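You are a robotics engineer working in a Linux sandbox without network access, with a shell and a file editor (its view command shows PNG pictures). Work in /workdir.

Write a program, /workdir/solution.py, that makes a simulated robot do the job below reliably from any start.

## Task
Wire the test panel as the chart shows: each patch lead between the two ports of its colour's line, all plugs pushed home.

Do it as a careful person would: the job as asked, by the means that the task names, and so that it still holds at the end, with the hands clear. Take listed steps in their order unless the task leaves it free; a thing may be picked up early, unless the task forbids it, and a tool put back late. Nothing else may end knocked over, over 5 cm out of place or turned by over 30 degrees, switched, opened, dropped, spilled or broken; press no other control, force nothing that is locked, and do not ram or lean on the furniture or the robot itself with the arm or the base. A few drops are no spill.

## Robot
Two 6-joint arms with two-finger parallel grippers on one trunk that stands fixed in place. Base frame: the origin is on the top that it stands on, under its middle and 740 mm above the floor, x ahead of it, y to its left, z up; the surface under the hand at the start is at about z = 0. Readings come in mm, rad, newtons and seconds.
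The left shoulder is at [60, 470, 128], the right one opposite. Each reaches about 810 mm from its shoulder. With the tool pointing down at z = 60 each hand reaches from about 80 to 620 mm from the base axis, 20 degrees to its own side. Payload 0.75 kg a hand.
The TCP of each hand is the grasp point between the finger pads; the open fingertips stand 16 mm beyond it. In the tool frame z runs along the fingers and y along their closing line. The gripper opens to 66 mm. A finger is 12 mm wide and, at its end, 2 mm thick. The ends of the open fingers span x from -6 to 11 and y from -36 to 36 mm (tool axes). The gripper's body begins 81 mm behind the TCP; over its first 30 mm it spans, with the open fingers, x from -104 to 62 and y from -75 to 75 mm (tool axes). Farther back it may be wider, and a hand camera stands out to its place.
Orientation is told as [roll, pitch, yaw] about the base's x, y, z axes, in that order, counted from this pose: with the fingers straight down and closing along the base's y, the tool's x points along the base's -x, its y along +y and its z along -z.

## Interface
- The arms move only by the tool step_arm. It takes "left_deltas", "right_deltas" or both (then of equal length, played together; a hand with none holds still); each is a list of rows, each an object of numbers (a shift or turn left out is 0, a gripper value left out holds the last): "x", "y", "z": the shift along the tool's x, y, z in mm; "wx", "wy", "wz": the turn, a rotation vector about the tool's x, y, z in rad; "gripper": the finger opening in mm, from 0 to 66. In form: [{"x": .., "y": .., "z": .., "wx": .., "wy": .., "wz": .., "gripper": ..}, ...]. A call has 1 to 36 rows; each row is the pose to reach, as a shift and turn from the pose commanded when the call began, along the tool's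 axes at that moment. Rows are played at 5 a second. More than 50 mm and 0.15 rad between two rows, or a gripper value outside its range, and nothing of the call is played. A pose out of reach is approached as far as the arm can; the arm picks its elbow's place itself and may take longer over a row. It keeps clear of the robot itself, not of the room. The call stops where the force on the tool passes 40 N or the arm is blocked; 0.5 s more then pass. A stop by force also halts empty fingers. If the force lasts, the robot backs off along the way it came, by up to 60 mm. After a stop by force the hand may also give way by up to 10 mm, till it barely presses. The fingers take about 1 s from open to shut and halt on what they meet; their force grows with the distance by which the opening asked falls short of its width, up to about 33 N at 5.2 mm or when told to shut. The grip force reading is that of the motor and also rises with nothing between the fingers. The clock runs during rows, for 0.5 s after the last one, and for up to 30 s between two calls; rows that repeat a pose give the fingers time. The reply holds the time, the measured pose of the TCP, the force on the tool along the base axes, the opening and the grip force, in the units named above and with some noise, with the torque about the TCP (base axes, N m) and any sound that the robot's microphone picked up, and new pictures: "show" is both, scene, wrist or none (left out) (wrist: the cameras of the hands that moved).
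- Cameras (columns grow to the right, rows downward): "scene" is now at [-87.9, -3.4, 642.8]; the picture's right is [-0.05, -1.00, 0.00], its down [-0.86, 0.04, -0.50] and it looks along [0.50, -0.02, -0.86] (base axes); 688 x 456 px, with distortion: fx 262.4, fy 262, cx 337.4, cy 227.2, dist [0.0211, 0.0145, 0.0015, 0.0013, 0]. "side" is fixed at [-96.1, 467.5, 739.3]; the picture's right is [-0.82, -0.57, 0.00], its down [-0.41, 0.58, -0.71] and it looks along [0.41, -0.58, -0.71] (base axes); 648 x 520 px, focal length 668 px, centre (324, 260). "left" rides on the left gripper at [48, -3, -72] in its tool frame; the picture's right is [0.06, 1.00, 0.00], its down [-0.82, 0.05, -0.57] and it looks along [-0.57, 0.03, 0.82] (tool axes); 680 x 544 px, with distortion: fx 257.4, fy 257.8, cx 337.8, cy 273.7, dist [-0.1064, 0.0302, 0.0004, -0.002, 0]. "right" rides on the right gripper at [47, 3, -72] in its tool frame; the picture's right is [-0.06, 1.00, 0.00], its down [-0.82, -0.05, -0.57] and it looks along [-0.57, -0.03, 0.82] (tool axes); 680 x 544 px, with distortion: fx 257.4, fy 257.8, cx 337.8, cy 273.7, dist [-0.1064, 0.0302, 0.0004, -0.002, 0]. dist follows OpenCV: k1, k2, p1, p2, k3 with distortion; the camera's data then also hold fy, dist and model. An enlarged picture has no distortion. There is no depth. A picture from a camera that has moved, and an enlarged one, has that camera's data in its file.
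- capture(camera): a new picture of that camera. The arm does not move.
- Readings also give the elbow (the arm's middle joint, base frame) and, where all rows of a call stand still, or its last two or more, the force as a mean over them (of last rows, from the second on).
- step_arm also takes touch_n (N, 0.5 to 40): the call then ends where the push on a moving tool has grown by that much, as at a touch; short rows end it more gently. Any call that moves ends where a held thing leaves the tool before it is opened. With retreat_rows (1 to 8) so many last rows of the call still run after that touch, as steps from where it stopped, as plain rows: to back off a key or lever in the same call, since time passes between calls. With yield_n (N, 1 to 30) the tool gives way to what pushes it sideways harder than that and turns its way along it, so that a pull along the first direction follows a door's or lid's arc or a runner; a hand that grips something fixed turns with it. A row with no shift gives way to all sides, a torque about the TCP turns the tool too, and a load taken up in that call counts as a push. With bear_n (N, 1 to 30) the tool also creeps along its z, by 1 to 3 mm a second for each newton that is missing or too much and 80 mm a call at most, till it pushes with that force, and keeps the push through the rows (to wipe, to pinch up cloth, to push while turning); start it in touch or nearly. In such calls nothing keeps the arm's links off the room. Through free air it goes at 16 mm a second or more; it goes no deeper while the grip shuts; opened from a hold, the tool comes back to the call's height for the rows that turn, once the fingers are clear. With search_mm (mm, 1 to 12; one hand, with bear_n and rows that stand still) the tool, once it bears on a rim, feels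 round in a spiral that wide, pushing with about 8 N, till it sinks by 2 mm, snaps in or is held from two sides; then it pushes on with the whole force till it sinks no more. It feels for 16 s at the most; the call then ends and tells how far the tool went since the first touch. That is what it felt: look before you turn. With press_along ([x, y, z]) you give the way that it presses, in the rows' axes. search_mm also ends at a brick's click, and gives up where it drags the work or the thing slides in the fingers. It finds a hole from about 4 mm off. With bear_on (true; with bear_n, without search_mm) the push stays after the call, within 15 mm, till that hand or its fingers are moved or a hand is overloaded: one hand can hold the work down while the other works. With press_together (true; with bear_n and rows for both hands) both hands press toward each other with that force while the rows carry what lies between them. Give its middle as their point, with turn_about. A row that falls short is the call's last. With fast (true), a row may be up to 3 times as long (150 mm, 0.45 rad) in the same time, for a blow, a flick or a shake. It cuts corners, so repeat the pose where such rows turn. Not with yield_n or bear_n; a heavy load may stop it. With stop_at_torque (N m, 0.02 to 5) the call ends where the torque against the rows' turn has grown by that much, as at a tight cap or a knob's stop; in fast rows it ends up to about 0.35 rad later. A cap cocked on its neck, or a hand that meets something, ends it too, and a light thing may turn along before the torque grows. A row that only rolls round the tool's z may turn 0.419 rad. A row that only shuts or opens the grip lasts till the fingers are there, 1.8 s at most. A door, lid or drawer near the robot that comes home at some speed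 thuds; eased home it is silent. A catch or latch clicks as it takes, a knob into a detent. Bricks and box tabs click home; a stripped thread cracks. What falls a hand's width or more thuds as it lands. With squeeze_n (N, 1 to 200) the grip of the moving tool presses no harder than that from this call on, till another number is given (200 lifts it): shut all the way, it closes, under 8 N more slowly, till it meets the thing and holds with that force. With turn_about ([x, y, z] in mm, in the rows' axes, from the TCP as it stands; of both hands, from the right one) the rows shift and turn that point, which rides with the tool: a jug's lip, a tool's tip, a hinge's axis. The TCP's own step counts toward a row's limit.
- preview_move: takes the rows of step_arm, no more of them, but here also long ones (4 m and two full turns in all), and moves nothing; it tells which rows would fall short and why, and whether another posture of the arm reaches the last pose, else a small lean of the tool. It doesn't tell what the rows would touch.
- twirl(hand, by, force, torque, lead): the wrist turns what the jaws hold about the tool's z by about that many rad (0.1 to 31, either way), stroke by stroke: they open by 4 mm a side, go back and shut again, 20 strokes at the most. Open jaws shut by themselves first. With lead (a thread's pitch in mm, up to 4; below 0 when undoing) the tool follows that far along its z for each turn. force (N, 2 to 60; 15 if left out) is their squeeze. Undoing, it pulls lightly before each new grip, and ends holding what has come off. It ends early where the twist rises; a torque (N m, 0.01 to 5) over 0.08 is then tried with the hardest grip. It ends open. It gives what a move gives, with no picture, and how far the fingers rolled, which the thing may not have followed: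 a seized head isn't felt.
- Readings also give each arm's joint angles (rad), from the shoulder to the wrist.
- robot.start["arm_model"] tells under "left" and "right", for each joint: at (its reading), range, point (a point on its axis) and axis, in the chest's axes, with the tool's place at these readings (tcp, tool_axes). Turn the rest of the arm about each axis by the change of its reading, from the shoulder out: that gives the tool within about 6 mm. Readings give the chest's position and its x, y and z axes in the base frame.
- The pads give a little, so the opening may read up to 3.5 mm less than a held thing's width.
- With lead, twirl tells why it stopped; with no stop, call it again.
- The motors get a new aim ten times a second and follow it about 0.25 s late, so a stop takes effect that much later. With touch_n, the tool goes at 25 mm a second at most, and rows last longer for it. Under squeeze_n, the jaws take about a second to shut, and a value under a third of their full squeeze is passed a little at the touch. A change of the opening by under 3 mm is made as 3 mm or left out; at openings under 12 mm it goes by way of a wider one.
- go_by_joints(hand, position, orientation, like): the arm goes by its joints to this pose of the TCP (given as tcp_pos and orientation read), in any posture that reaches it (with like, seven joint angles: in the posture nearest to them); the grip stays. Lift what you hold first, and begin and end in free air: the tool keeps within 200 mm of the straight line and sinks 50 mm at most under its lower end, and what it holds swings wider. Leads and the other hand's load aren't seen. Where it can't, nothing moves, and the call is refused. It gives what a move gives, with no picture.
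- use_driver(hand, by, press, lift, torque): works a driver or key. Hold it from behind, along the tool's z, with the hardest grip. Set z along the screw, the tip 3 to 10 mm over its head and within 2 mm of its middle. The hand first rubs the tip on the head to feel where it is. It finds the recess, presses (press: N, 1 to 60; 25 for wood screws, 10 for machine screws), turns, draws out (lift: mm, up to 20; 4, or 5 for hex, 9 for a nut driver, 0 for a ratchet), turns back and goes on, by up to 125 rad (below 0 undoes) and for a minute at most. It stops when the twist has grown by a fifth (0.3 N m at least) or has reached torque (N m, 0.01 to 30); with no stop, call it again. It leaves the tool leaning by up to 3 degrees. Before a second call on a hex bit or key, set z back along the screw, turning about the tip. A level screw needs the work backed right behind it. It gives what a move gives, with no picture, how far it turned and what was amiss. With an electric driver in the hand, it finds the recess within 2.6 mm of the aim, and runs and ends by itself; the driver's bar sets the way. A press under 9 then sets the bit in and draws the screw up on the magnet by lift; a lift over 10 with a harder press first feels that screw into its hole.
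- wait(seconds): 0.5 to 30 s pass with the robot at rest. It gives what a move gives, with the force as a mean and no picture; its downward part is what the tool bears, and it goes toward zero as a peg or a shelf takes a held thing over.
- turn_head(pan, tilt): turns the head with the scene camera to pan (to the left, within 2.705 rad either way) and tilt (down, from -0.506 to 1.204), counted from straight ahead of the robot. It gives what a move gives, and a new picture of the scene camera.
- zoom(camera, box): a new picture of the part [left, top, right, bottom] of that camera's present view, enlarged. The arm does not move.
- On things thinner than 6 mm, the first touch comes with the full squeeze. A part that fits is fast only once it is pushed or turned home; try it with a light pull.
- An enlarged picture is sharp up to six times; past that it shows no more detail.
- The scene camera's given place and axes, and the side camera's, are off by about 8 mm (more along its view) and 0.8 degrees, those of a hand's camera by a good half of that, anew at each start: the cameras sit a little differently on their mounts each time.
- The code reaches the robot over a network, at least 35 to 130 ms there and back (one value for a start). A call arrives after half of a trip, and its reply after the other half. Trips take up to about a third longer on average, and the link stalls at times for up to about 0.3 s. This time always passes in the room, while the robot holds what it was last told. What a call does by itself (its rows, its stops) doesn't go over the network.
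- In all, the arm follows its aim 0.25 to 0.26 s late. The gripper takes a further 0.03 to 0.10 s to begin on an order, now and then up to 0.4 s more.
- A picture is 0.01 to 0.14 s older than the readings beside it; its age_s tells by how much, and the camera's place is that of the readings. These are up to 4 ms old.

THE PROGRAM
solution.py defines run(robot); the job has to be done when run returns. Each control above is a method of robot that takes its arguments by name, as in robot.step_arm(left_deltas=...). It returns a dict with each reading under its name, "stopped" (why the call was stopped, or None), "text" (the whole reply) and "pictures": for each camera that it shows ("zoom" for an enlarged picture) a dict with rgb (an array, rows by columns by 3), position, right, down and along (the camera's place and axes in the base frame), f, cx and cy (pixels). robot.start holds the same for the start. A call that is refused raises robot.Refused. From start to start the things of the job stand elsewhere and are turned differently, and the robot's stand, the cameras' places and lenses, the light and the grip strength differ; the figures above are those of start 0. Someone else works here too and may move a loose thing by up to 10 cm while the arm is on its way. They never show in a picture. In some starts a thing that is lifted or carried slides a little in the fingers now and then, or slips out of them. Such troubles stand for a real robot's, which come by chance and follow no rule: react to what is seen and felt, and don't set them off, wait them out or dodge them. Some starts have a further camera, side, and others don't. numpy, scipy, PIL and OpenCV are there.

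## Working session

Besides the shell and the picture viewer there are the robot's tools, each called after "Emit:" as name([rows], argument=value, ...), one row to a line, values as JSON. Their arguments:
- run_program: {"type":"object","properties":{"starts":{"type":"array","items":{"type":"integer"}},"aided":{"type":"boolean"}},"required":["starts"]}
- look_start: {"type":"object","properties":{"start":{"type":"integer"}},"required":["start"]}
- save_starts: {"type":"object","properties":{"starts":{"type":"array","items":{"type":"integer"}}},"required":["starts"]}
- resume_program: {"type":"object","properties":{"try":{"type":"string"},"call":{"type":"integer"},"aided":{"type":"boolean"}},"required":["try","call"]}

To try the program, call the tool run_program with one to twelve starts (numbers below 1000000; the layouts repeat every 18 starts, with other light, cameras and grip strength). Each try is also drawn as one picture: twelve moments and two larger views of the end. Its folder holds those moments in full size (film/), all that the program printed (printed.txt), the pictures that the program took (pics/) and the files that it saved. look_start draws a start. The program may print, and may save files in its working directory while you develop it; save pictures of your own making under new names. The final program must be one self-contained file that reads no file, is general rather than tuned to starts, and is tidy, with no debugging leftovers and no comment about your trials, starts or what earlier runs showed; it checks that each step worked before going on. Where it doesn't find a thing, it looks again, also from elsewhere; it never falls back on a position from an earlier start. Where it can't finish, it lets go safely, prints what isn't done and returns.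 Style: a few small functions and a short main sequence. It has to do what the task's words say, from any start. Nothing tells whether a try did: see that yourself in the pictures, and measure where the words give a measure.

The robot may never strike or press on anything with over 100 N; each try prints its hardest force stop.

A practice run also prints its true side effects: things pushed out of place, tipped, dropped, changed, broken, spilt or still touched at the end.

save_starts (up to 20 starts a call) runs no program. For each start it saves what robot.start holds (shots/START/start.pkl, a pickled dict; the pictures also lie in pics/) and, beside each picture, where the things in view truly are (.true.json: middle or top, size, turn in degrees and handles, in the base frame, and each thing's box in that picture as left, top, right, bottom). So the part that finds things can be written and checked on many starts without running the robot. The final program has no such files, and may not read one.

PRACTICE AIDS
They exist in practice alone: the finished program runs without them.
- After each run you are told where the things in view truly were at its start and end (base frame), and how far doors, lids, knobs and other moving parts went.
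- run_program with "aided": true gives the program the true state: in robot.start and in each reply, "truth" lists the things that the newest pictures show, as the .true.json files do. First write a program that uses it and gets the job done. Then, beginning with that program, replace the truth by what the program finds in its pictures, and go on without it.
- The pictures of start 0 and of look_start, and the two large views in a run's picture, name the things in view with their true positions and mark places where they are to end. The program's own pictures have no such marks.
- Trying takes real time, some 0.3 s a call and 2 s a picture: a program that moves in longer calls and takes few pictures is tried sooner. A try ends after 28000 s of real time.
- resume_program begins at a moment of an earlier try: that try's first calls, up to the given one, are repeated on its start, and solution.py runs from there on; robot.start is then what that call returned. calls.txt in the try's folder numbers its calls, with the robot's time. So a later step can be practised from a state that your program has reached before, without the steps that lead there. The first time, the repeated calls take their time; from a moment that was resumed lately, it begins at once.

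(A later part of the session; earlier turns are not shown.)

View /workdir/view/a.png

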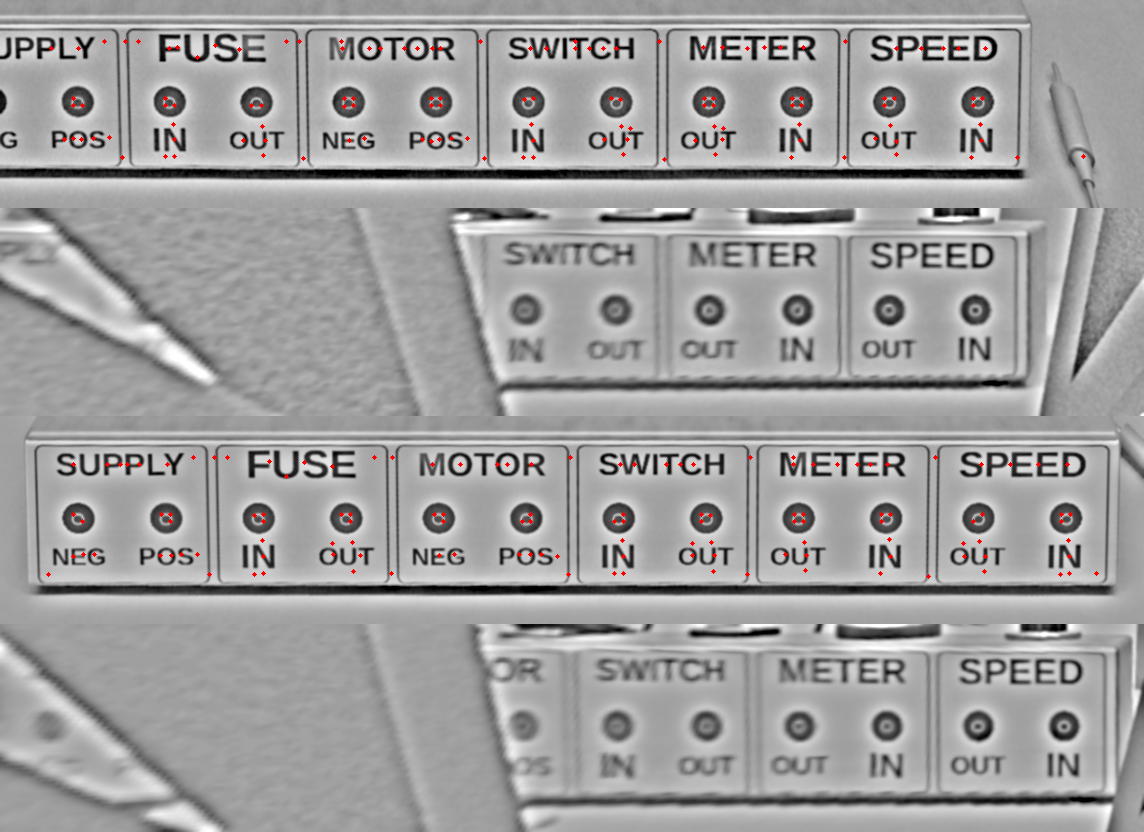

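```bash
cd /workdir; ls; ls src dev runs; cat src/00_head.py src/10_panel.py
```

```text
dev
mont.py
montage.py
pics
runs
shots
solution.py
src
start0
view
dev:
base.py
e1.py
e2.py
e3.py
e4.py
e5.py
e6.py
hand.py
lib.py
reg.pkl
t1.py
t2.py
util.py

runs:
002_start0
003_start0
004_start0
005_start0
006_start0
007_start0
008_start0
008_start1
008_start10
008_start12
008_start16
008_start17
008_start2
008_start7

src:
00_head.py
10_panel.py
20_plugs.py
"""Wire the test panel as its chart shows, one banana plug at a time.

The panel's printed face is the common landmark: the head camera photographs it once, and every
later picture is registered against that photograph.  All places are in this panel-anchored frame
(mm), which lies close to the base frame.
"""
import cv2
import numpy as np
from scipy import ndimage
from scipy.optimize import least_squares, minimize
from scipy.spatial.transform import Rotation

# The panel: twelve ports in six pairs, in one row on its upright face.
PORT_U = np.array([(k // 2 - 2.5) * 90.0 + (k % 2 - 0.5) * 43.5 for k in range(12)])
PORT_Z = 42.5
DISC_RADIUS = 8.2
FRAME_LINES = (-33.5, 37.0)
FACE_HALF_LENGTH, PANEL_HEIGHT, PANEL_DEPTH = 272.0, 84.0, 85.0

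UP = np.array([0.0, 0.0, 1.0])
TOOL_DOWN = np.diag([-1.0, 1.0, -1.0])


class Trouble(Exception):
    """A step did not work out; the text says why."""


# ---------------------------------------------------------------- geometry

def rot(vector):
    return cv2.Rodrigues(np.asarray(vector, float))[0]


def rotvec(matrix):
    return Rotation.from_matrix(matrix).as_rotvec()


def pose(rotation, position):
    matrix = np.eye(4)
    matrix[:3, :3], matrix[:3, 3] = rotation, position
    return matrix


def inv(matrix):
    return pose(matrix[:3, :3].T, -matrix[:3, :3].T @ matrix[:3, 3])


def apply(matrix, points):
    return np.asarray(points, float) @ matrix[:3, :3].T + matrix[:3, 3]


def nudge(twist):
    """The small motion given by three shifts and three turns."""
    return pose(rot(twist[3:6]), twist[:3])


def shifted(matrix, shift):
    return pose(matrix[:3, :3], matrix[:3, 3] + shift)


def heading(yaw):
    return np.array([np.cos(yaw), np.sin(yaw), 0.0])


def wrap(angle):
    return (angle + np.pi) % (2 * np.pi) - np.pi


class View:
    """A picture with its lens and its camera's pose (axes: right, down, along)."""

    def __init__(self, picture):
        self.rgb = picture["rgb"]
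        self.focal = np.array([picture["f"], picture.get("fy", picture["f"])], float)
        self.centre = np.array([picture["cx"], picture["cy"]], float)
        self.dist = np.array(picture.get("dist", np.zeros(5)), float)
        axes = np.column_stack([picture[name] for name in ("right", "down", "along")])
        self.read = pose(Rotation.from_matrix(axes).as_matrix(), picture["position"])
        self.pose = self.read

    def pixels(self, local):
        """Pixels of points in the camera's own frame; what is behind it falls far outside."""
        depth = np.maximum(local[..., 2], 1e-3)
        x, y = np.clip(local[..., 0] / depth, -3, 3), np.clip(local[..., 1] / depth, -3, 3)
        k1, k2, p1, p2, k3 = self.dist
        r2 = x * x + y * y
        gain = 1 + r2 * (k1 + r2 * (k2 + r2 * k3))
        bent = np.stack([x * gain + 2 * p1 * x * y + p2 * (r2 + 2 * x * x),
                         y * gain + 2 * p2 * x * y + p1 * (r2 + 2 * y * y)], -1)
        return bent * self.focal + self.centre

    def project(self, points):
        return self.pixels(apply(inv(self.pose), points))

    def rays(self, pixels):
        """Directions of pixels in the camera's own frame, with depth 1."""
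        lens = np.array([[self.focal[0], 0, self.centre[0]], [0, self.focal[1], self.centre[1]], [0, 0, 1]])
        flat = cv2.undistortPoints(np.asarray(pixels, float).reshape(-1, 1, 2), lens, self.dist)[:, 0]
        return np.column_stack([flat, np.ones(len(flat))])

    def sample(self, image, points):
        """The image's values at a grid of points, NaN outside of it."""
        pixels = self.project(points).astype(np.float32)
        return cv2.remap(image.astype(np.float32), pixels, None, cv2.INTER_LINEAR,
                         borderMode=cv2.BORDER_CONSTANT, borderValue=(np.nan,) * 4)

    def box(self, points):
        """The part of the picture that holds the points."""
        pixels = self.project(points).reshape(-1, 2)
        size = np.array(self.rgb.shape[1::-1])
        low, high = np.clip(pixels.min(0), 0, size - 24), np.clip(pixels.max(0), 0, size)
        return [int(value) for value in (*low, *np.maximum(high, low + 24))]


def blur(image, sigma):
    return cv2.GaussianBlur(np.asarray(image, np.float32), (0, 0), sigma)


def peak(score):
    """The highest value of a map and its place (column, row) to a fraction of a pixel."""
    row, column = np.unravel_index(np.argmax(score), score.shape)
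    place = np.array([column, row], float)
    if 0 < row < score.shape[0] - 1 and 0 < column < score.shape[1] - 1:
        for axis, (a, b, c) in enumerate((score[row, column - 1:column + 2], score[row - 1:row + 2, column])):
            place[axis] += 0.5 * (a - c) / min(a - 2 * b + c, -1e-9)
    return float(score[row, column]), place


def table_grid(x_range, y_range, z, step):
    """Points of a level plane; rows run along x and columns along y."""
    x, y = np.meshgrid(np.arange(*x_range, step), np.arange(*y_range, step), indexing="ij")
    return np.stack([x, y, np.full_like(x, z)], -1)


# ---------------------------------------------------------------- the panel

def find_port_row(view):
    """Middle and yaw of the row of twelve dark discs, or None."""
    step = 1.5
    grid = table_grid((250.0, 620.0), (-480.0, 520.0), PORT_Z, step)
    plan = np.nan_to_num(view.sample(np.log(view.rgb[..., 1] + 5.0), grid), nan=4.5)
    x, y = np.mgrid[-8:9, -10:11] * step
    disc = blur(np.hypot(x / 0.8, y) > DISC_RADIUS, 0.7)
    response = cv2.matchTemplate(cv2.copyMakeBorder(plan, 8, 8, 10, 10, cv2.BORDER_REPLICATE),
                                 disc, cv2.TM_CCOEFF_NORMED)
    response = blur(cv2.dilate(response, np.ones((3, 5))), 1.0)
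    best = (0.0, None, None)
    for yaw in np.radians(np.arange(-30, 30.1, 0.4)):
        votes = [cv2.warpAffine(response, np.array([[1, 0, np.cos(yaw) * u], [0, 1, -np.sin(yaw) * u]]),
                                response.shape[::-1]) for u in PORT_U / step]
        score, (column, row) = peak(sum(votes) / 12)
        if score > best[0]:
            best = (score, grid[0, 0] + np.array([row, column, 0]) * step, yaw)
    return best[1:] if best[0] > 0.5 else None


def face_contrast(picture):
    """Ink against paper, with slow changes of light taken out."""
    known = np.isfinite(picture)
    level = np.log(np.where(known, picture, 0) + 8.0) * known
    level = level - blur(level, 10) / np.maximum(blur(known, 10), 1e-3)
    return blur(level * known, 0.8)


class Panel:
    """The panel's place and a photograph of its face, in mm to the right (u) and up (v)."""

    STEP, MARGIN = 0.5, 14.0

    def __init__(self, middle, yaw):
        self.middle, self.yaw = middle, yaw
        self.inward, self.right = heading(yaw), heading(yaw - np.pi / 2)
        reach = FACE_HALF_LENGTH + self.MARGIN
        self.u, self.v = np.meshgrid(np.arange(-reach, reach, self.STEP), np.arange(-52.0, 52.0, self.STEP))
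        self.grid = self.point(self.u, self.v)
        self.face, self.marks = None, []

    def point(self, u, v, out=0.0):
        u, v, out = (np.asarray(value, float)[..., None] for value in (u, v, out))
        return self.middle + u * self.right + v * UP - out * self.inward

    def port(self, index, out=0.0):
        return self.point(PORT_U[index], 0.0, out)

    def local(self, points):
        """(u, v, distance in front of the face) of points."""
        return (np.asarray(points) - self.middle) @ np.column_stack([self.right, UP, -self.inward])

    def cell(self, u, v):
        return int(round((v - self.v[0, 0]) / self.STEP)), int(round((u - self.u[0, 0]) / self.STEP))

    def flatten(self, views):
        """The face as the views show it from their present poses."""
        shots = np.array([view.sample(view.rgb[..., 1], self.grid) for view in views])
        weights = np.array([ndimage.distance_transform_edt(np.isfinite(shot)) ** 4 for shot in shots])
        total = weights.sum(0)
        return np.where(total > 0, (np.nan_to_num(shots) * weights).sum(0) / np.maximum(total, 1e-9), np.nan)

    def photograph(self, views):
        """Fix the head camera's pose by the discs and frame lines, and keep the face it sees."""
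        x, y = np.mgrid[-22:23, -22:23] * self.STEP
        disc = blur(np.hypot(x, y) > DISC_RADIUS, 1.0)
        for reach in (26, 8, 4):
            face, seen, true = np.nan_to_num(self.flatten(views)).astype(np.float32), [], []
            for u in PORT_U:
                row, column = self.cell(u, 0.0)
                crop = face[row - 22 - reach:row + 23 + reach, column - 22 - reach:column + 23 + reach]
                score, place = peak(cv2.matchTemplate(crop, disc, cv2.TM_CCOEFF_NORMED))
                if score > 0.7:
                    seen.append((u, 0.0) + (place - reach) * self.STEP)
                    true.append((u, 0.0))
            if len(seen) < 11:
                raise Trouble("the panel's ports are not all in view")
            for u, v in [(u, v) for u in PORT_U for v in FRAME_LINES if reach < 10]:
                row, column = self.cell(u, v)
                profile = np.median(face[row - 4:row + 5, column - 20:column + 21], axis=1)
                seen.append((u, v + (peak(-profile[:, None] - [1, 0, 1])[1][1] - 4) * self.STEP))
                true.append((u, v))
            views[0].pose = solve_pose(views[0], self.point(*np.transpose(true)),
                                       views[0].project(self.point(*np.transpose(seen))), views[0].pose, (30.0, 0.04))[0]
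            for view in views:
                view.pose = views[0].pose
        self.face = face_contrast(self.flatten(views))
        texture = cv2.cornerMinEigenVal(self.face, 25)
        texture[(np.abs(self.u) > FACE_HALF_LENGTH - 10) | (self.v < -29) | (self.v > 31)] = 0
        tops = (texture == cv2.dilate(texture, np.ones((13, 13)))) & (texture > 0.05 * texture.max())
        self.marks = np.argwhere(tops)

    def matches(self, view, reach):
        """For each mark of the face that is in view, how well it fits at each shift up to reach."""
        half, reach = 16, int(reach / self.STEP)
        flat = view.sample(blur(view.rgb[..., 1], max(0.3, 0.4 * self.STEP * view.focal[0] / abs(self.local(view.pose[:3, 3])[2]))), self.grid)
        seen, known = np.pad(face_contrast(flat), reach), np.isfinite(flat)
        for row, column in self.marks:
            if known[row - half:row + half + 1, column - half:column + half + 1].all():
                patch = self.face[row - half:row + half + 1, column - half:column + half + 1]
                crop = seen[row - half:row + half + 2 * reach + 1, column - half:column + half + 2 * reach + 1]
                yield (self.u[row, column], self.v[row, column]), cv2.matchTemplate(crop, patch, cv2.TM_CCOEFF_NORMED)

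    def register(self, view, rough=False):
        """Correct the view's pose by the face's marks; returns how firmly (a 6 x 6 weight), or None."""
        guess, firmness = view.pose, None
        if rough:
            votes = [cv2.dilate(ramp(fit, 0.55, 0.9), np.ones((13, 13))) for _, fit in self.matches(view, 45)]
            if votes:
                shift = peak(blur(sum(votes), 3))[1] * self.STEP - 45
                view.pose = shifted(view.pose, -shift[0] * self.right - shift[1] * UP)
        for reach in (12, 6, 2.5)[0 if rough else 1:]:
            fits = [(mark, *peak(fit)) for mark, fit in self.matches(view, reach)]
            fits = [(mark, mark + place * self.STEP - reach) for mark, score, place in fits
                    if score > 0.75 and np.abs(place * self.STEP - reach).max() < reach - 0.4]
            if len(fits) < 6:
                break
            true, seen = (self.point(*np.transpose(points)) for points in zip(*fits))
            view.pose, errors, firmness = solve_pose(view, true, view.project(seen), view.pose,
                                                     (15.0, 0.08) if rough else (4.0, 0.02))
            view.support = int(np.sum(errors < 2.5))
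        else:
            if view.support >= max(6, 0.6 * len(fits)):
                return firmness
        view.pose = guess
        return None


def solve_pose(view, points, pixels, guess, doubt):
    """The camera pose near the guess that shows the points at these pixels."""
    scale = np.repeat(doubt, 3)
    unit = max(0.4, view.focal[0] / 1000)

    def misses(step):
        return (view.pixels(apply(inv(guess @ nudge(step * scale)), points)) - pixels) / unit

    step = np.zeros(6)
    for width in (12.0, 4.0, 1.5):
        weight = 1 / np.sqrt(1 + (np.linalg.norm(misses(step), axis=1, keepdims=True) / width) ** 2)
        fit = least_squares(lambda trial: np.r_[(misses(trial) * weight).ravel(), trial], step, loss="cauchy", f_scale=2 * width)
        step = fit.x
    slopes = fit.jac[:-6] / scale
    return guess @ nudge(step * scale), np.linalg.norm(misses(step), axis=1), slopes.T @ slopes
```

```bash
cd /workdir; cat src/20_plugs.py dev/lib.py dev/util.py dev/base.py dev/hand.py dev/e6.py
```

```text
# ---------------------------------------------------------------- the plugs

# A plug along its own axis, from the middle of its body towards the pin.
RADIUS, PIN_RADIUS, CORD_RADIUS = 6.5, 2.0, 1.8
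BODY_HALF, PIN_TIP, SLEEVE_END = 13.0, 27.0, -25.0
SLEEVE_RADII = (4.3, 3.0)

# Colours as (log red/green, log green/blue) against the mat's.
TINTS = {"red": (1.40, -0.07), "yellow": (0.42, 1.05), "green": (-0.65, 0.45), "blue": (-0.20, -0.72)}
GREY_TINT = (0.22, -0.10)
COLOURS = (*TINTS, "white", "black")


def ramp(value, zero, one):
    return np.clip((value - zero) / (one - zero), 0, 1)


def chroma(rgb, sigma=0.8):
    level = np.log(blur(rgb, sigma) + 4)
    return level[..., :2] - level[..., 1:], level[..., 1]


def mat_tint(rgb):
    """The colour of the mat: the commonest greenish one in the picture."""
    tint = chroma(rgb, 2.0)[0][::2, ::2].reshape(-1, 2)
    tint = tint[(tint[:, 0] < -0.04) & (tint[:, 0] > -0.5) & (tint[:, 1] > 0.03) & (tint[:, 1] < 0.5)]
    if len(tint) < 200:
        return None
    centre = np.median(tint, 0)
    for reach in (0.1, 0.06, 0.04):
        near = np.linalg.norm(tint - centre, axis=1) < reach
        centre = np.median(tint[near], 0) if near.any() else centre
    return centre


def colour_maps(rgb, mat):
    """For each lead's colour and for the mat, how surely each pixel has it."""
    tint, level = chroma(rgb)
    tint = tint - mat
    maps = {"mat": ramp(np.linalg.norm(tint, axis=2), 0.16, 0.08)}
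    for name, goal in (*TINTS.items(), ("grey", GREY_TINT)):
        size = np.hypot(*goal)
        along = tint @ np.array(goal) / size ** 2
        aside = np.abs(tint @ np.array([-goal[1], goal[0]])) / size
        if name == "grey":
            maps[name] = ramp(along, 0.3, 0.7) * ramp(along, 2.0, 1.6) * ramp(aside, 0.18, 0.11)
        else:
            maps[name] = ramp(along, 0.25, 0.6) * ramp(aside - 0.2 * size * along, 0.2, 0.1)
    weight, paper = (cv2.resize(blur(cv2.resize(image, None, fx=0.125, fy=0.125, interpolation=cv2.INTER_AREA), 3),
                                level.shape[::-1]) for image in (maps["mat"] + 1e-4, (maps["mat"] + 1e-4) * level))
    light = level - paper / weight
    maps["white"] = np.maximum(maps["grey"] * ramp(light, -0.25, 0.05), ramp(light, 0.4, 0.6) * ramp(tint[..., 1], 0.3, 0.15)
                               * (1 - np.max([maps[name] for name in TINTS], 0)))
    maps["black"] = maps["grey"] * ramp(light, 0.1, -0.2)
    return maps


class Plug:
    """A plug by the middle of its body and the direction of its pin."""

    def __init__(self, colour, centre, yaw, pitch=0.0, score=0.0):
        self.colour, self.centre, self.yaw, self.pitch, self.score = colour, np.array(centre, float), yaw, pitch, score

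    @property
    def axis(self):
        return np.cos(self.pitch) * heading(self.yaw) + np.sin(self.pitch) * UP

    def at(self, along):
        return self.centre + np.multiply.outer(along, self.axis)

    def rim(self, along, radius):
        side, angles = heading(self.yaw + np.pi / 2), np.linspace(0, 2 * np.pi, 20, endpoint=False)
        return self.at(along) + radius * (np.outer(np.cos(angles), side) + np.outer(np.sin(angles), np.cross(self.axis, side)))


def plug_stencils():
    """Seen from above at 1 mm a pixel, for every ten degrees: what is plug, less what is around it."""
    x, y = np.mgrid[-38:39, -38:39]
    for yaw in np.radians(np.arange(0, 360, 10)):
        along, aside = x * np.cos(yaw) + y * np.sin(yaw), np.abs(y * np.cos(yaw) - x * np.sin(yaw))
        body = (np.abs(along) <= BODY_HALF) & (aside <= RADIUS - 1)
        sleeve = (along < -BODY_HALF - 2) & (along > SLEEVE_END - 7) & (aside <= np.where(along > SLEEVE_END, 3, 1.5))
        beside = (along < BODY_HALF) & (along > SLEEVE_END) & (np.abs(aside - np.where(along > -BODY_HALF - 3, 10, 8)) <= 1.5)
        ahead = (along > BODY_HALF + 3) & (along < PIN_TIP + 8) & (aside <= 6) & ((aside > 2.5) | (along > PIN_TIP + 1))
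        yield yaw, np.float32(0.6 * body / body.sum() + 0.4 * sleeve / sleeve.sum()
                              - 0.7 * beside / beside.sum() - 0.7 * ahead / ahead.sum())


STENCILS = list(plug_stencils())


def find_plugs(plan, origin, colour):
    """The plugs in a plan of one colour (1 mm a pixel, rows along x), the likeliest first."""
    plan = np.pad(np.nan_to_num(plan).astype(np.float32), 48)
    thick = blur(plan, 3.0)
    rows, columns = np.nonzero((thick > 0.62) & (thick == cv2.dilate(thick, np.ones((9, 9)))))
    found = []
    for index in np.argsort(-thick[rows, columns])[:60]:
        row, column = rows[index], columns[index]
        crop = plan[row - 47:row + 48, column - 47:column + 48]
        (score, place), yaw = max(((peak(cv2.matchTemplate(crop, stencil, cv2.TM_CCORR)), yaw) for yaw, stencil in STENCILS),
                                  key=lambda match: match[0][0])
        centre = (origin[0] + row - 57 + place[1], origin[1] + column - 57 + place[0], RADIUS)
        found.append(Plug(colour, centre, wrap(yaw), score=score))
    kept = []
    for plug in sorted(found, key=lambda plug: -plug.score):
        if plug.score > 0.45 and all(np.linalg.norm(plug.centre - other.centre) > 10 for other in kept):
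            kept.append(plug)
    return kept


def fit_plug(view, likeness, plug):
    """The plug moved on the table till its outline best covers its colour in the picture."""
    pixels = view.project(np.vstack([plug.rim(along, 14.0) for along in (SLEEVE_END - 8, PIN_TIP)]))
    low = np.maximum(pixels.min(0), 0).astype(int)
    high = np.minimum(pixels.max(0), likeness.shape[::-1]).astype(int)
    if np.any(high - low < 8):
        return Plug(plug.colour, plug.centre, plug.yaw)
    scale = 260.0 / np.max(high - low)
    gain = cv2.resize(np.float32(likeness[low[1]:high[1], low[0]:high[0]]), None, fx=scale, fy=scale) - 0.5
    parts = (((BODY_HALF, RADIUS), (-BODY_HALF, RADIUS)), ((-BODY_HALF, SLEEVE_RADII[0]), (SLEEVE_END, SLEEVE_RADII[1])))

    def moved(step):
        return Plug(plug.colour, plug.centre + (step[0], step[1], 0), plug.yaw + step[2] / 20)

    def cover(step):
        mask = np.zeros(gain.shape, np.uint8)
        for part in parts:
            outline = view.project(np.vstack([moved(step).rim(along, radius) for along, radius in part]))
            hull = cv2.convexHull(np.int32(((outline - low + 0.5) * scale - 0.5) * 16))
            cv2.fillConvexPoly(mask, hull, 255, cv2.LINE_AA, 4)
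        return mask / 255.0

    start = np.vstack([np.zeros(3), 2.0 * np.eye(3)])
    best = minimize(lambda step: -np.sum(cover(step) * gain), start[0], method="Nelder-Mead",
                    options={"initial_simplex": start, "xatol": 0.1, "fatol": 1.0})
    fitted = moved(best.x)
    fitted.score = 0.5 - best.fun / max(cover(best.x).sum(), 1.0)
    return fitted
import glob,sys
sys.path.insert(0,'/workdir'); sys.path.insert(0,'/workdir/dev')
for _f in sorted(glob.glob('/workdir/src/*.py')): exec(compile(open(_f).read(),_f,'exec'))
from util import *; from mont import mont
np.set_printoptions(precision=2,suppress=True,linewidth=200)
import json, numpy as np, cv2
def loadpic(f):
    d=json.load(open(f.replace('.png','.json'))); d['rgb']=cv2.imread(f)[:,:,::-1].copy()
    for k in ('position','right','down','along'): d[k]=np.array(d[k])
    return d
import pickle
def loaddata(d):
    am,ch,tr,pics=pickle.load(open(d+'/data.pkl','rb'))
    for tag,p,r in pics: p['rgb']=cv2.imdecode(p['rgb'],1)
    return {'arm_model':am,'chest position':ch},pics
DS=[0,1,2,7,10,12,16,17]
import numpy as np, cv2, pickle, time, os
from scipy.spatial.transform import Rotation as Rot
DOWN=np.diag([-1.,1.,-1.])
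def rot(v): return Rot.from_rotvec(v).as_matrix()
def rotvec(R): return Rot.from_matrix(R).as_rotvec()
def pose(R,p):
    T=np.eye(4); T[:3,:3]=R; T[:3,3]=p; return T
def inv(T): return pose(T[:3,:3].T,-T[:3,:3].T@T[:3,3])
def tool_R(yaw,tilt,roll=0.):
    return rot([0,0,yaw])@rot([roll,0,0])@rot([0,-tilt,0])@DOWN
def read_pose(r,h):
    return pose(Rot.from_euler('xyz',r[h+'_orientation']).as_matrix()@DOWN, r[h+'_tcp_pos'])
class Kin:
    def __init__(s,start,h):
        m=start['arm_model'][h]; use=[0,1,3,4,5,6]; s.use=use
        s.at=np.array(m['at'])[use]; s.rng=np.array(m['range'])[use]
        s.pt=np.array(m['point'])[use]+np.array(start['chest position']); s.ax=np.array(m['axis'])[use]
        s.ax/=np.linalg.norm(s.ax,axis=1)[:,None]
        s.T0=pose(Rot.from_matrix(np.array(m['tool_axes']).T).as_matrix(),np.array(m['tcp'])+np.array(start['chest position']))
    def fk(s,q,jac=False):
        T=np.eye(4); A=[];P=[]
        for a,p,d in zip(s.ax,s.pt,q-s.at):
            A.append(T[:3,:3]@a); P.append(T[:3,:3]@p+T[:3,3])
            R=cv2.Rodrigues(a*d)[0]; T=T@pose(R,p-R@p)
        T=T@s.T0
        if not jac: return T
        A=np.array(A);P=np.array(P)
        return T,np.vstack([np.cross(A,T[:3,3]-P).T,A.T])
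    def ik(s,G,q):
        q=np.array(q,float); W=np.array([1,1,1,200,200,200.])
        for i in range(60):
            T,J=s.fk(q,True); e=np.r_[G[:3,3]-T[:3,3],rotvec(G[:3,:3]@T[:3,:3].T)]*W
            if np.abs(e).max()<0.01: return q,True
            J=J*W[:,None]; d=np.linalg.solve(J.T@J+25*np.eye(6),J.T@e)
            q=np.clip(q+d*min(1,0.4/np.abs(d).max()),s.rng[:,0],s.rng[:,1])
        return q,False
np.set_printoptions(precision=1,suppress=True,linewidth=200)
LOG=[]
def rec(tag,r,extra=None):
    LOG.append((tag,{k:v for k,v in r.items() if k!='pictures'},extra))
class Hand:
    def __init__(s,robot,h):
        s.robot=robot; s.h=h; s.r=robot.start; s.cmd=read_pose(s.r,h)
        s.K=Kin(robot.start if 'arm_model' in robot.start else pickle.load(open('/workdir/shots/0/start.pkl','rb')),h)
        s.lag=np.array([[-4,-20,-10,-3,-5,-4],[4,12,10,3,5,4]])/1000
    @property
    def T(s): return read_pose(s.r,s.h)
    def ik(s,T): return s.K.ik(T,np.array(s.r[s.h+'_joint angles'])[s.K.use])[0]
    def go(s,G,grip=None,speed=25,hold=0,tag='',**kw):
        D=inv(s.cmd)@G; v=D[:3,3]; w=rotvec(D[:3,:3])
        n=int(max(1,np.ceil(np.linalg.norm(v)/speed),np.ceil(np.linalg.norm(w)/0.1)))
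        rows=[dict(zip(('x','y','z','wx','wy','wz'),map(float,np.r_[v,w]*min(i,n)/n))) for i in range(1,n+1+hold)]
        if grip is not None:
            for r in rows: r['gripper']=grip
        s.r=s.robot.step_arm(**{s.h+'_deltas':rows},**kw); s.cmd=G.copy(); rec(tag,s.r,(s.h,G.copy()))
        if s.r['stopped']: print('STOP',s.r['stopped'])
        return s.r
    def aim(s,G,**kw):
        q=s.ik(s.T); qd=s.ik(G); qc=s.ik(s.cmd); dq=qd-q
        up=(dq>0).astype(int); act=np.abs(dq)>0.001
        qc=np.where(act,qd+s.lag[up,range(6)],qc)
        s.go(s.K.fk(qc),**{'hold':2,**kw})
        q1=s.ik(s.T); lag=qc-q1
        for j in range(6):
            if act[j]:
                moved=(q1[j]-q[j])*np.sign(dq[j])>0.002
                if moved: s.lag[up[j],j]+=0.7*(lag[j]-s.lag[up[j],j])
                else: s.lag[up[j],j]+=0.5*np.clip(qd[j]-q1[j],-0.004,0.004)
        return s.T[:3,3]-G[:3,3]
    def settle(s,G,tol=0.7,n=5,**kw):
        for i in range(n):
            e=s.aim(G,**kw)
            if np.linalg.norm(e)<tol: break
def plugs(r,c): return [(t['centre'],t['yaw'],t['tilt']) for t in r.get('truth',[]) if t['name']==c+' panel plug']
def proj(p,X):
    d=np.asarray(X,float)-p['position']; return np.c_[d@p['right']/(d@p['along'])*p['f']+p['cx'],d@p['down']/(d@p['along'])*p['f']+p['cy']]
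def run(robot):
    L=Hand(robot,'left'); R=Hand(robot,'right'); pics=[]
    def keep(tag,r,cam):
        p=dict(r['pictures'][cam]); p['rgb']=cv2.imencode('.png',p['rgb'])[1]; pics.append((tag,p,{k:v for k,v in r.items() if k!='pictures'}))
    R.go(pose(tool_R(0,0),[300,-340,250])); L.go(pose(tool_R(0,0),[300,360,250]))
    s=robot.turn_head(pan=0,tilt=0.95); keep('scene',s,'scene'); sc=s['pictures']['scene']
    def zb(tag,lo,hi):
        uv=proj(sc,[[x,y,z] for x in (lo[0],hi[0]) for y in (lo[1],hi[1]) for z in (lo[2],hi[2])])
        keep(tag,robot.zoom(camera='scene',box=[int(v) for v in np.r_[np.maximum(uv.min(0),0),np.minimum(uv.max(0),[688,456])]]),'zoom')
    zb('wide',(360,-360,0),(520,420,60))
    zb('chart',(520,-260,80),(560,340,330))
    for y in (-340,-100,140): zb('panel',(400,y,0),(470,y+270,60))
    for y in (-380,-10): zb('field',(130,y,0),(440,y+400,0))
    t=np.radians(20)
    for H,sg in ((L,1),(R,-1)):
        for k,(x,y,z,yaw,tilt,roll,g) in enumerate([(300,200,110,0,20,0,66),(310,60,70,0,20,0,30),(330,260,60,-20,20,0,30),(250,150,60,25,10,0,30),(320,0,70,0,25,-20,13),(330,130,60,0,20,0,13),(220,250,70,-30,30,0,66)]):
            H.go(pose(tool_R(sg*np.radians(yaw),np.radians(tilt),sg*np.radians(roll)),[x,sg*y,z]),grip=g,hold=3,speed=40,show='wrist'); keep(H.h,H.r,H.h)
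            if k in (0,6): keep(H.h+'_tips',robot.zoom(camera=H.h,box=[218,150,458,300]),'zoom')
            if k==1: keep(H.h+'_zoom',robot.zoom(camera=H.h,box=[226,110,452,290]),'zoom')
        H.go(pose(tool_R(0,0),[300,sg*350,250]),speed=40)
    pickle.dump((robot.start['arm_model'],robot.start['chest position'],robot.start.get('truth'),pics),open('data.pkl','wb'))
```

```bash
cd /workdir; cat dev/t1.py dev/t2.py mont.py; ls runs/008_start0 runs/008_start0/pics | head -80
```

```text
import sys,time,json; sys.path.insert(0,'dev')
from lib import *
def truth(s):
    return [t for t in json.load(open(f'shots/{s}/pics/000_scene.true.json'))['things'] if 'plug' in t['name']]
out=[]
for s in DS:
    st,pics=loaddata(f'runs/008_start{s}'); t0=time.time()
    det=[]
    for k in (6,7):
        v=View(pics[k][1]); mat=mat_tint(v.rgb); M=colour_maps(v.rgb,mat); grid=table_grid((100,480),(-420,440),RADIUS,1.)
        im=v.rgb[:,:,::-1].copy()
        for c in COLOURS:
            for p in find_plugs(v.sample(M[c],grid),grid[0,0],c):
                q=fit_plug(v,M[c],p); det.append((v,q,p.score))
                a,b=v.project(q.at(np.array([0,30.]))).astype(int); cv2.line(im,a,b,(255,0,255),1); cv2.putText(im,f'{c[:3]}{p.score:.2f}/{q.score:.2f}',a+[-30,20+15*(len(det)%3)],0,.45,(0,255,255))
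        if s in (0,7,16): out.append(im)
    pairs=[]
    for v,q,sc in det:
        T=[t for t in truth(s) if t['name'].startswith(q.colour)]
        if T and sc>0.7 and q.score>0.8:
            t=min(T,key=lambda t:np.linalg.norm(t['centre']-q.centre))
            if np.linalg.norm(t['centre']-q.centre)<35: pairs.append((v,v.project(q.centre),np.r_[t['centre'][:2],6.5]-heading(np.radians(t['yaw']+90)),np.degrees(q.yaw)-t['yaw']-90))
    v0=pairs[0][0]
    def res(x): return np.r_[np.concatenate([v.pixels(apply(inv(v.read@nudge(x)),X))-uv for v,uv,X,_ in pairs])/0.6,x[:3]/8,x[3:]/0.014]
    r=least_squares(res,np.zeros(6),x_scale=[1,1,1,.001,.001,.001],loss='soft_l1')
    vs=[View(p) for t,p,_ in pics if t in('panel','wide')]
    for v in vs: v.pose=v.read@nudge(r.x)
    m,yaw=find_port_row(vs[0]); P=Panel(m,yaw); f=P.flatten(vs[1:]); f=np.nan_to_num(f)
    x,y=np.mgrid[-22:23,-22:23]*.5; d=blur(np.hypot(x,y)>8.4,1); U=[]
    for u in PORT_U:
        i,j=P.cell(u,0); sc,pl=peak(cv2.matchTemplate(np.float32(f[i-42:i+43,j-42:j+43]),d,cv2.TM_CCOEFF_NORMED)); U.append(u+(pl[0]-20)*.5)
    U=np.array(U)
    print(s,len(pairs),r.x[:3],np.degrees(r.x[3:]),'rms',np.std(r.fun[:-6])*.6,'yaw',np.std([p[3] for p in pairs]).round(1),m,np.degrees(yaw).round(1),'mod',np.mean(np.diff(U[::2])+np.diff(U[1::2])).round(2)/2,'pair',np.mean(U[1::2]-U[::2]).round(2),round(time.time()-t0))
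mont('view/a.png',out,2)
import sys,time,json; sys.path.insert(0,'dev')
from lib import *
out=[];ALL={}
for s in DS:
    st,pics=loaddata(f'runs/008_start{s}'); t0=time.time()
    w=View(pics[1][1]); P=Panel(*find_port_row(w)); vs=[View(p) for t,p,_ in pics if t=='panel']
    P.photograph(vs); D=inv(vs[0].read)@vs[0].pose
    f=np.nan_to_num(P.flatten(vs)); prof=np.median(f[:,100:-100],1)
    lines=[P.v[0,0]+.5*(i-6+peak(-prof[i-6:i+7,None]-[1,0,1])[1][1]) for i in (P.cell(0,v)[0] for v in FRAME_LINES)]
    print(s,len(P.marks),D[:3,3],np.degrees(rotvec(D[:3,:3])),np.array(lines))
    for t,p,r in pics:
        if t not in('left','right'): continue
        v=View(p); t1=time.time(); F=P.register(v,True)
        if F is None: print('  FAIL',s,t); continue
        D=v.pose@inv(v.read); ALL.setdefault((s,t),[]).append((v.read,v.pose,F,r))
        sd=np.sqrt(np.diag(np.linalg.inv(F)))
        if s in (0,17): print('  ',t,v.support,v.pose[:3,3]-v.read[:3,3],np.degrees(rotvec(D[:3,:3])),'sd',sd[:3],np.degrees(sd[3:]),round(time.time()-t1,1))
    ALL[s]=st
    if s in (0,17):
        im=cv2.cvtColor(np.uint8(np.clip(P.face*150+160,0,255)),cv2.COLOR_GRAY2BGR)
        for i,j in P.marks: cv2.circle(im,(int(j),int(i)),2,(0,0,255),-1)
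        out+=[im[::-1],cv2.cvtColor(np.uint8(np.clip(face_contrast(v.sample(v.rgb[...,1],P.grid))*150+160,0,255)),cv2.COLOR_GRAY2BGR)[::-1]]
pickle.dump(ALL,open('dev/reg.pkl','wb')); mont('view/a.png',out,1)
import sys, cv2, numpy as np
def mont(out, files, cols=2, w=None, label=True):
    ims=[]
    for f in files:
        im=cv2.imread(f) if isinstance(f,str) else f
        if w: im=cv2.resize(im,(w,int(im.shape[0]*w/im.shape[1])),interpolation=cv2.INTER_AREA)
        if label and isinstance(f,str): im=im.copy(); cv2.putText(im,f.split('/')[-1],(3,14),0,0.5,(0,255,255),1)
        ims.append(im)
    H=max(i.shape[0] for i in ims); W=max(i.shape[1] for i in ims)
    rows=(len(ims)+cols-1)//cols
    M=np.zeros((rows*H,cols*W,3),np.uint8)
    for k,i in enumerate(ims): M[k//cols*H:k//cols*H+i.shape[0],k%cols*W:k%cols*W+i.shape[1]]=i
    cv2.imwrite(out,M)
if __name__=='__main__':
    mont(sys.argv[1],sys.argv[4:],int(sys.argv[2]),int(sys.argv[3]) or None)
runs/008_start0:
calls.txt
data.pkl
film
film.png
pics
printed.txt
solution.py

runs/008_start0/pics:
000_left.json
000_left.png
000_right.json
000_right.png
000_scene.json
000_scene.png
000_side.json
000_side.png
003_scene.json
003_scene.png
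004_zoom.json
004_zoom.png
005_zoom.json
005_zoom.png
006_zoom.json
006_zoom.png
007_zoom.json
007_zoom.png
008_zoom.json
008_zoom.png
009_zoom.json
009_zoom.png
010_zoom.json
010_zoom.png
011_left.json
011_left.png
012_zoom.json
012_zoom.png
013_left.json
013_left.png
015_zoom.json
015_zoom.png
016_left.json
016_left.png
017_left.json
017_left.png
019_left.json
019_left.png
020_left.json
020_left.png
021_left.json
021_left.png
023_zoom.json
023_zoom.png
025_right.json
025_right.png
026_zoom.json
026_zoom.png
027_right.json
027_right.png
029_zoom.json
029_zoom.png
030_right.json
030_right.png
031_right.json
031_right.png
033_right.json
033_right.png
034_right.json
034_right.png
035_right.json
035_right.png
037_zoom.json
037_zoom.png
```

View /workdir/start0/pics/000_scene.png

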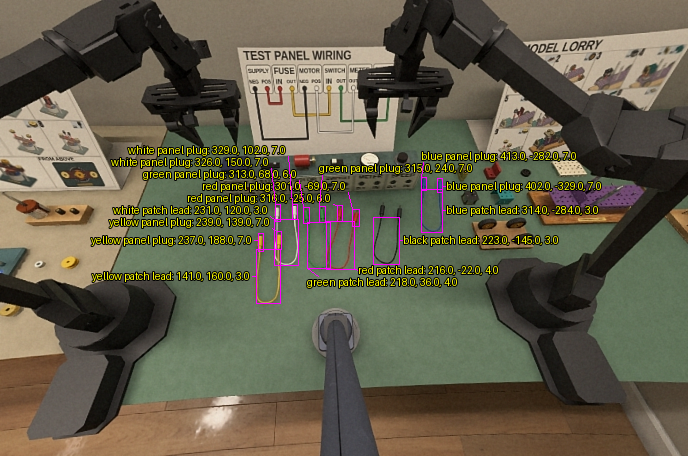

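```bash
cd /workdir; d=runs/008_start0/pics; python3 mont.py view/a.png 2 0 $d/005_zoom.png $d/004_zoom.png $d/007_zoom.png $d/008_zoom.png $d/009_zoom.png $d/010_zoom.png; python3 mont.py view/b.png 3 0 $d/011_left.png $d/013_left.png $d/016_left.png $d/017_left.png $d/019_left.png $d/020_left.png
```

```text
(no output)
```

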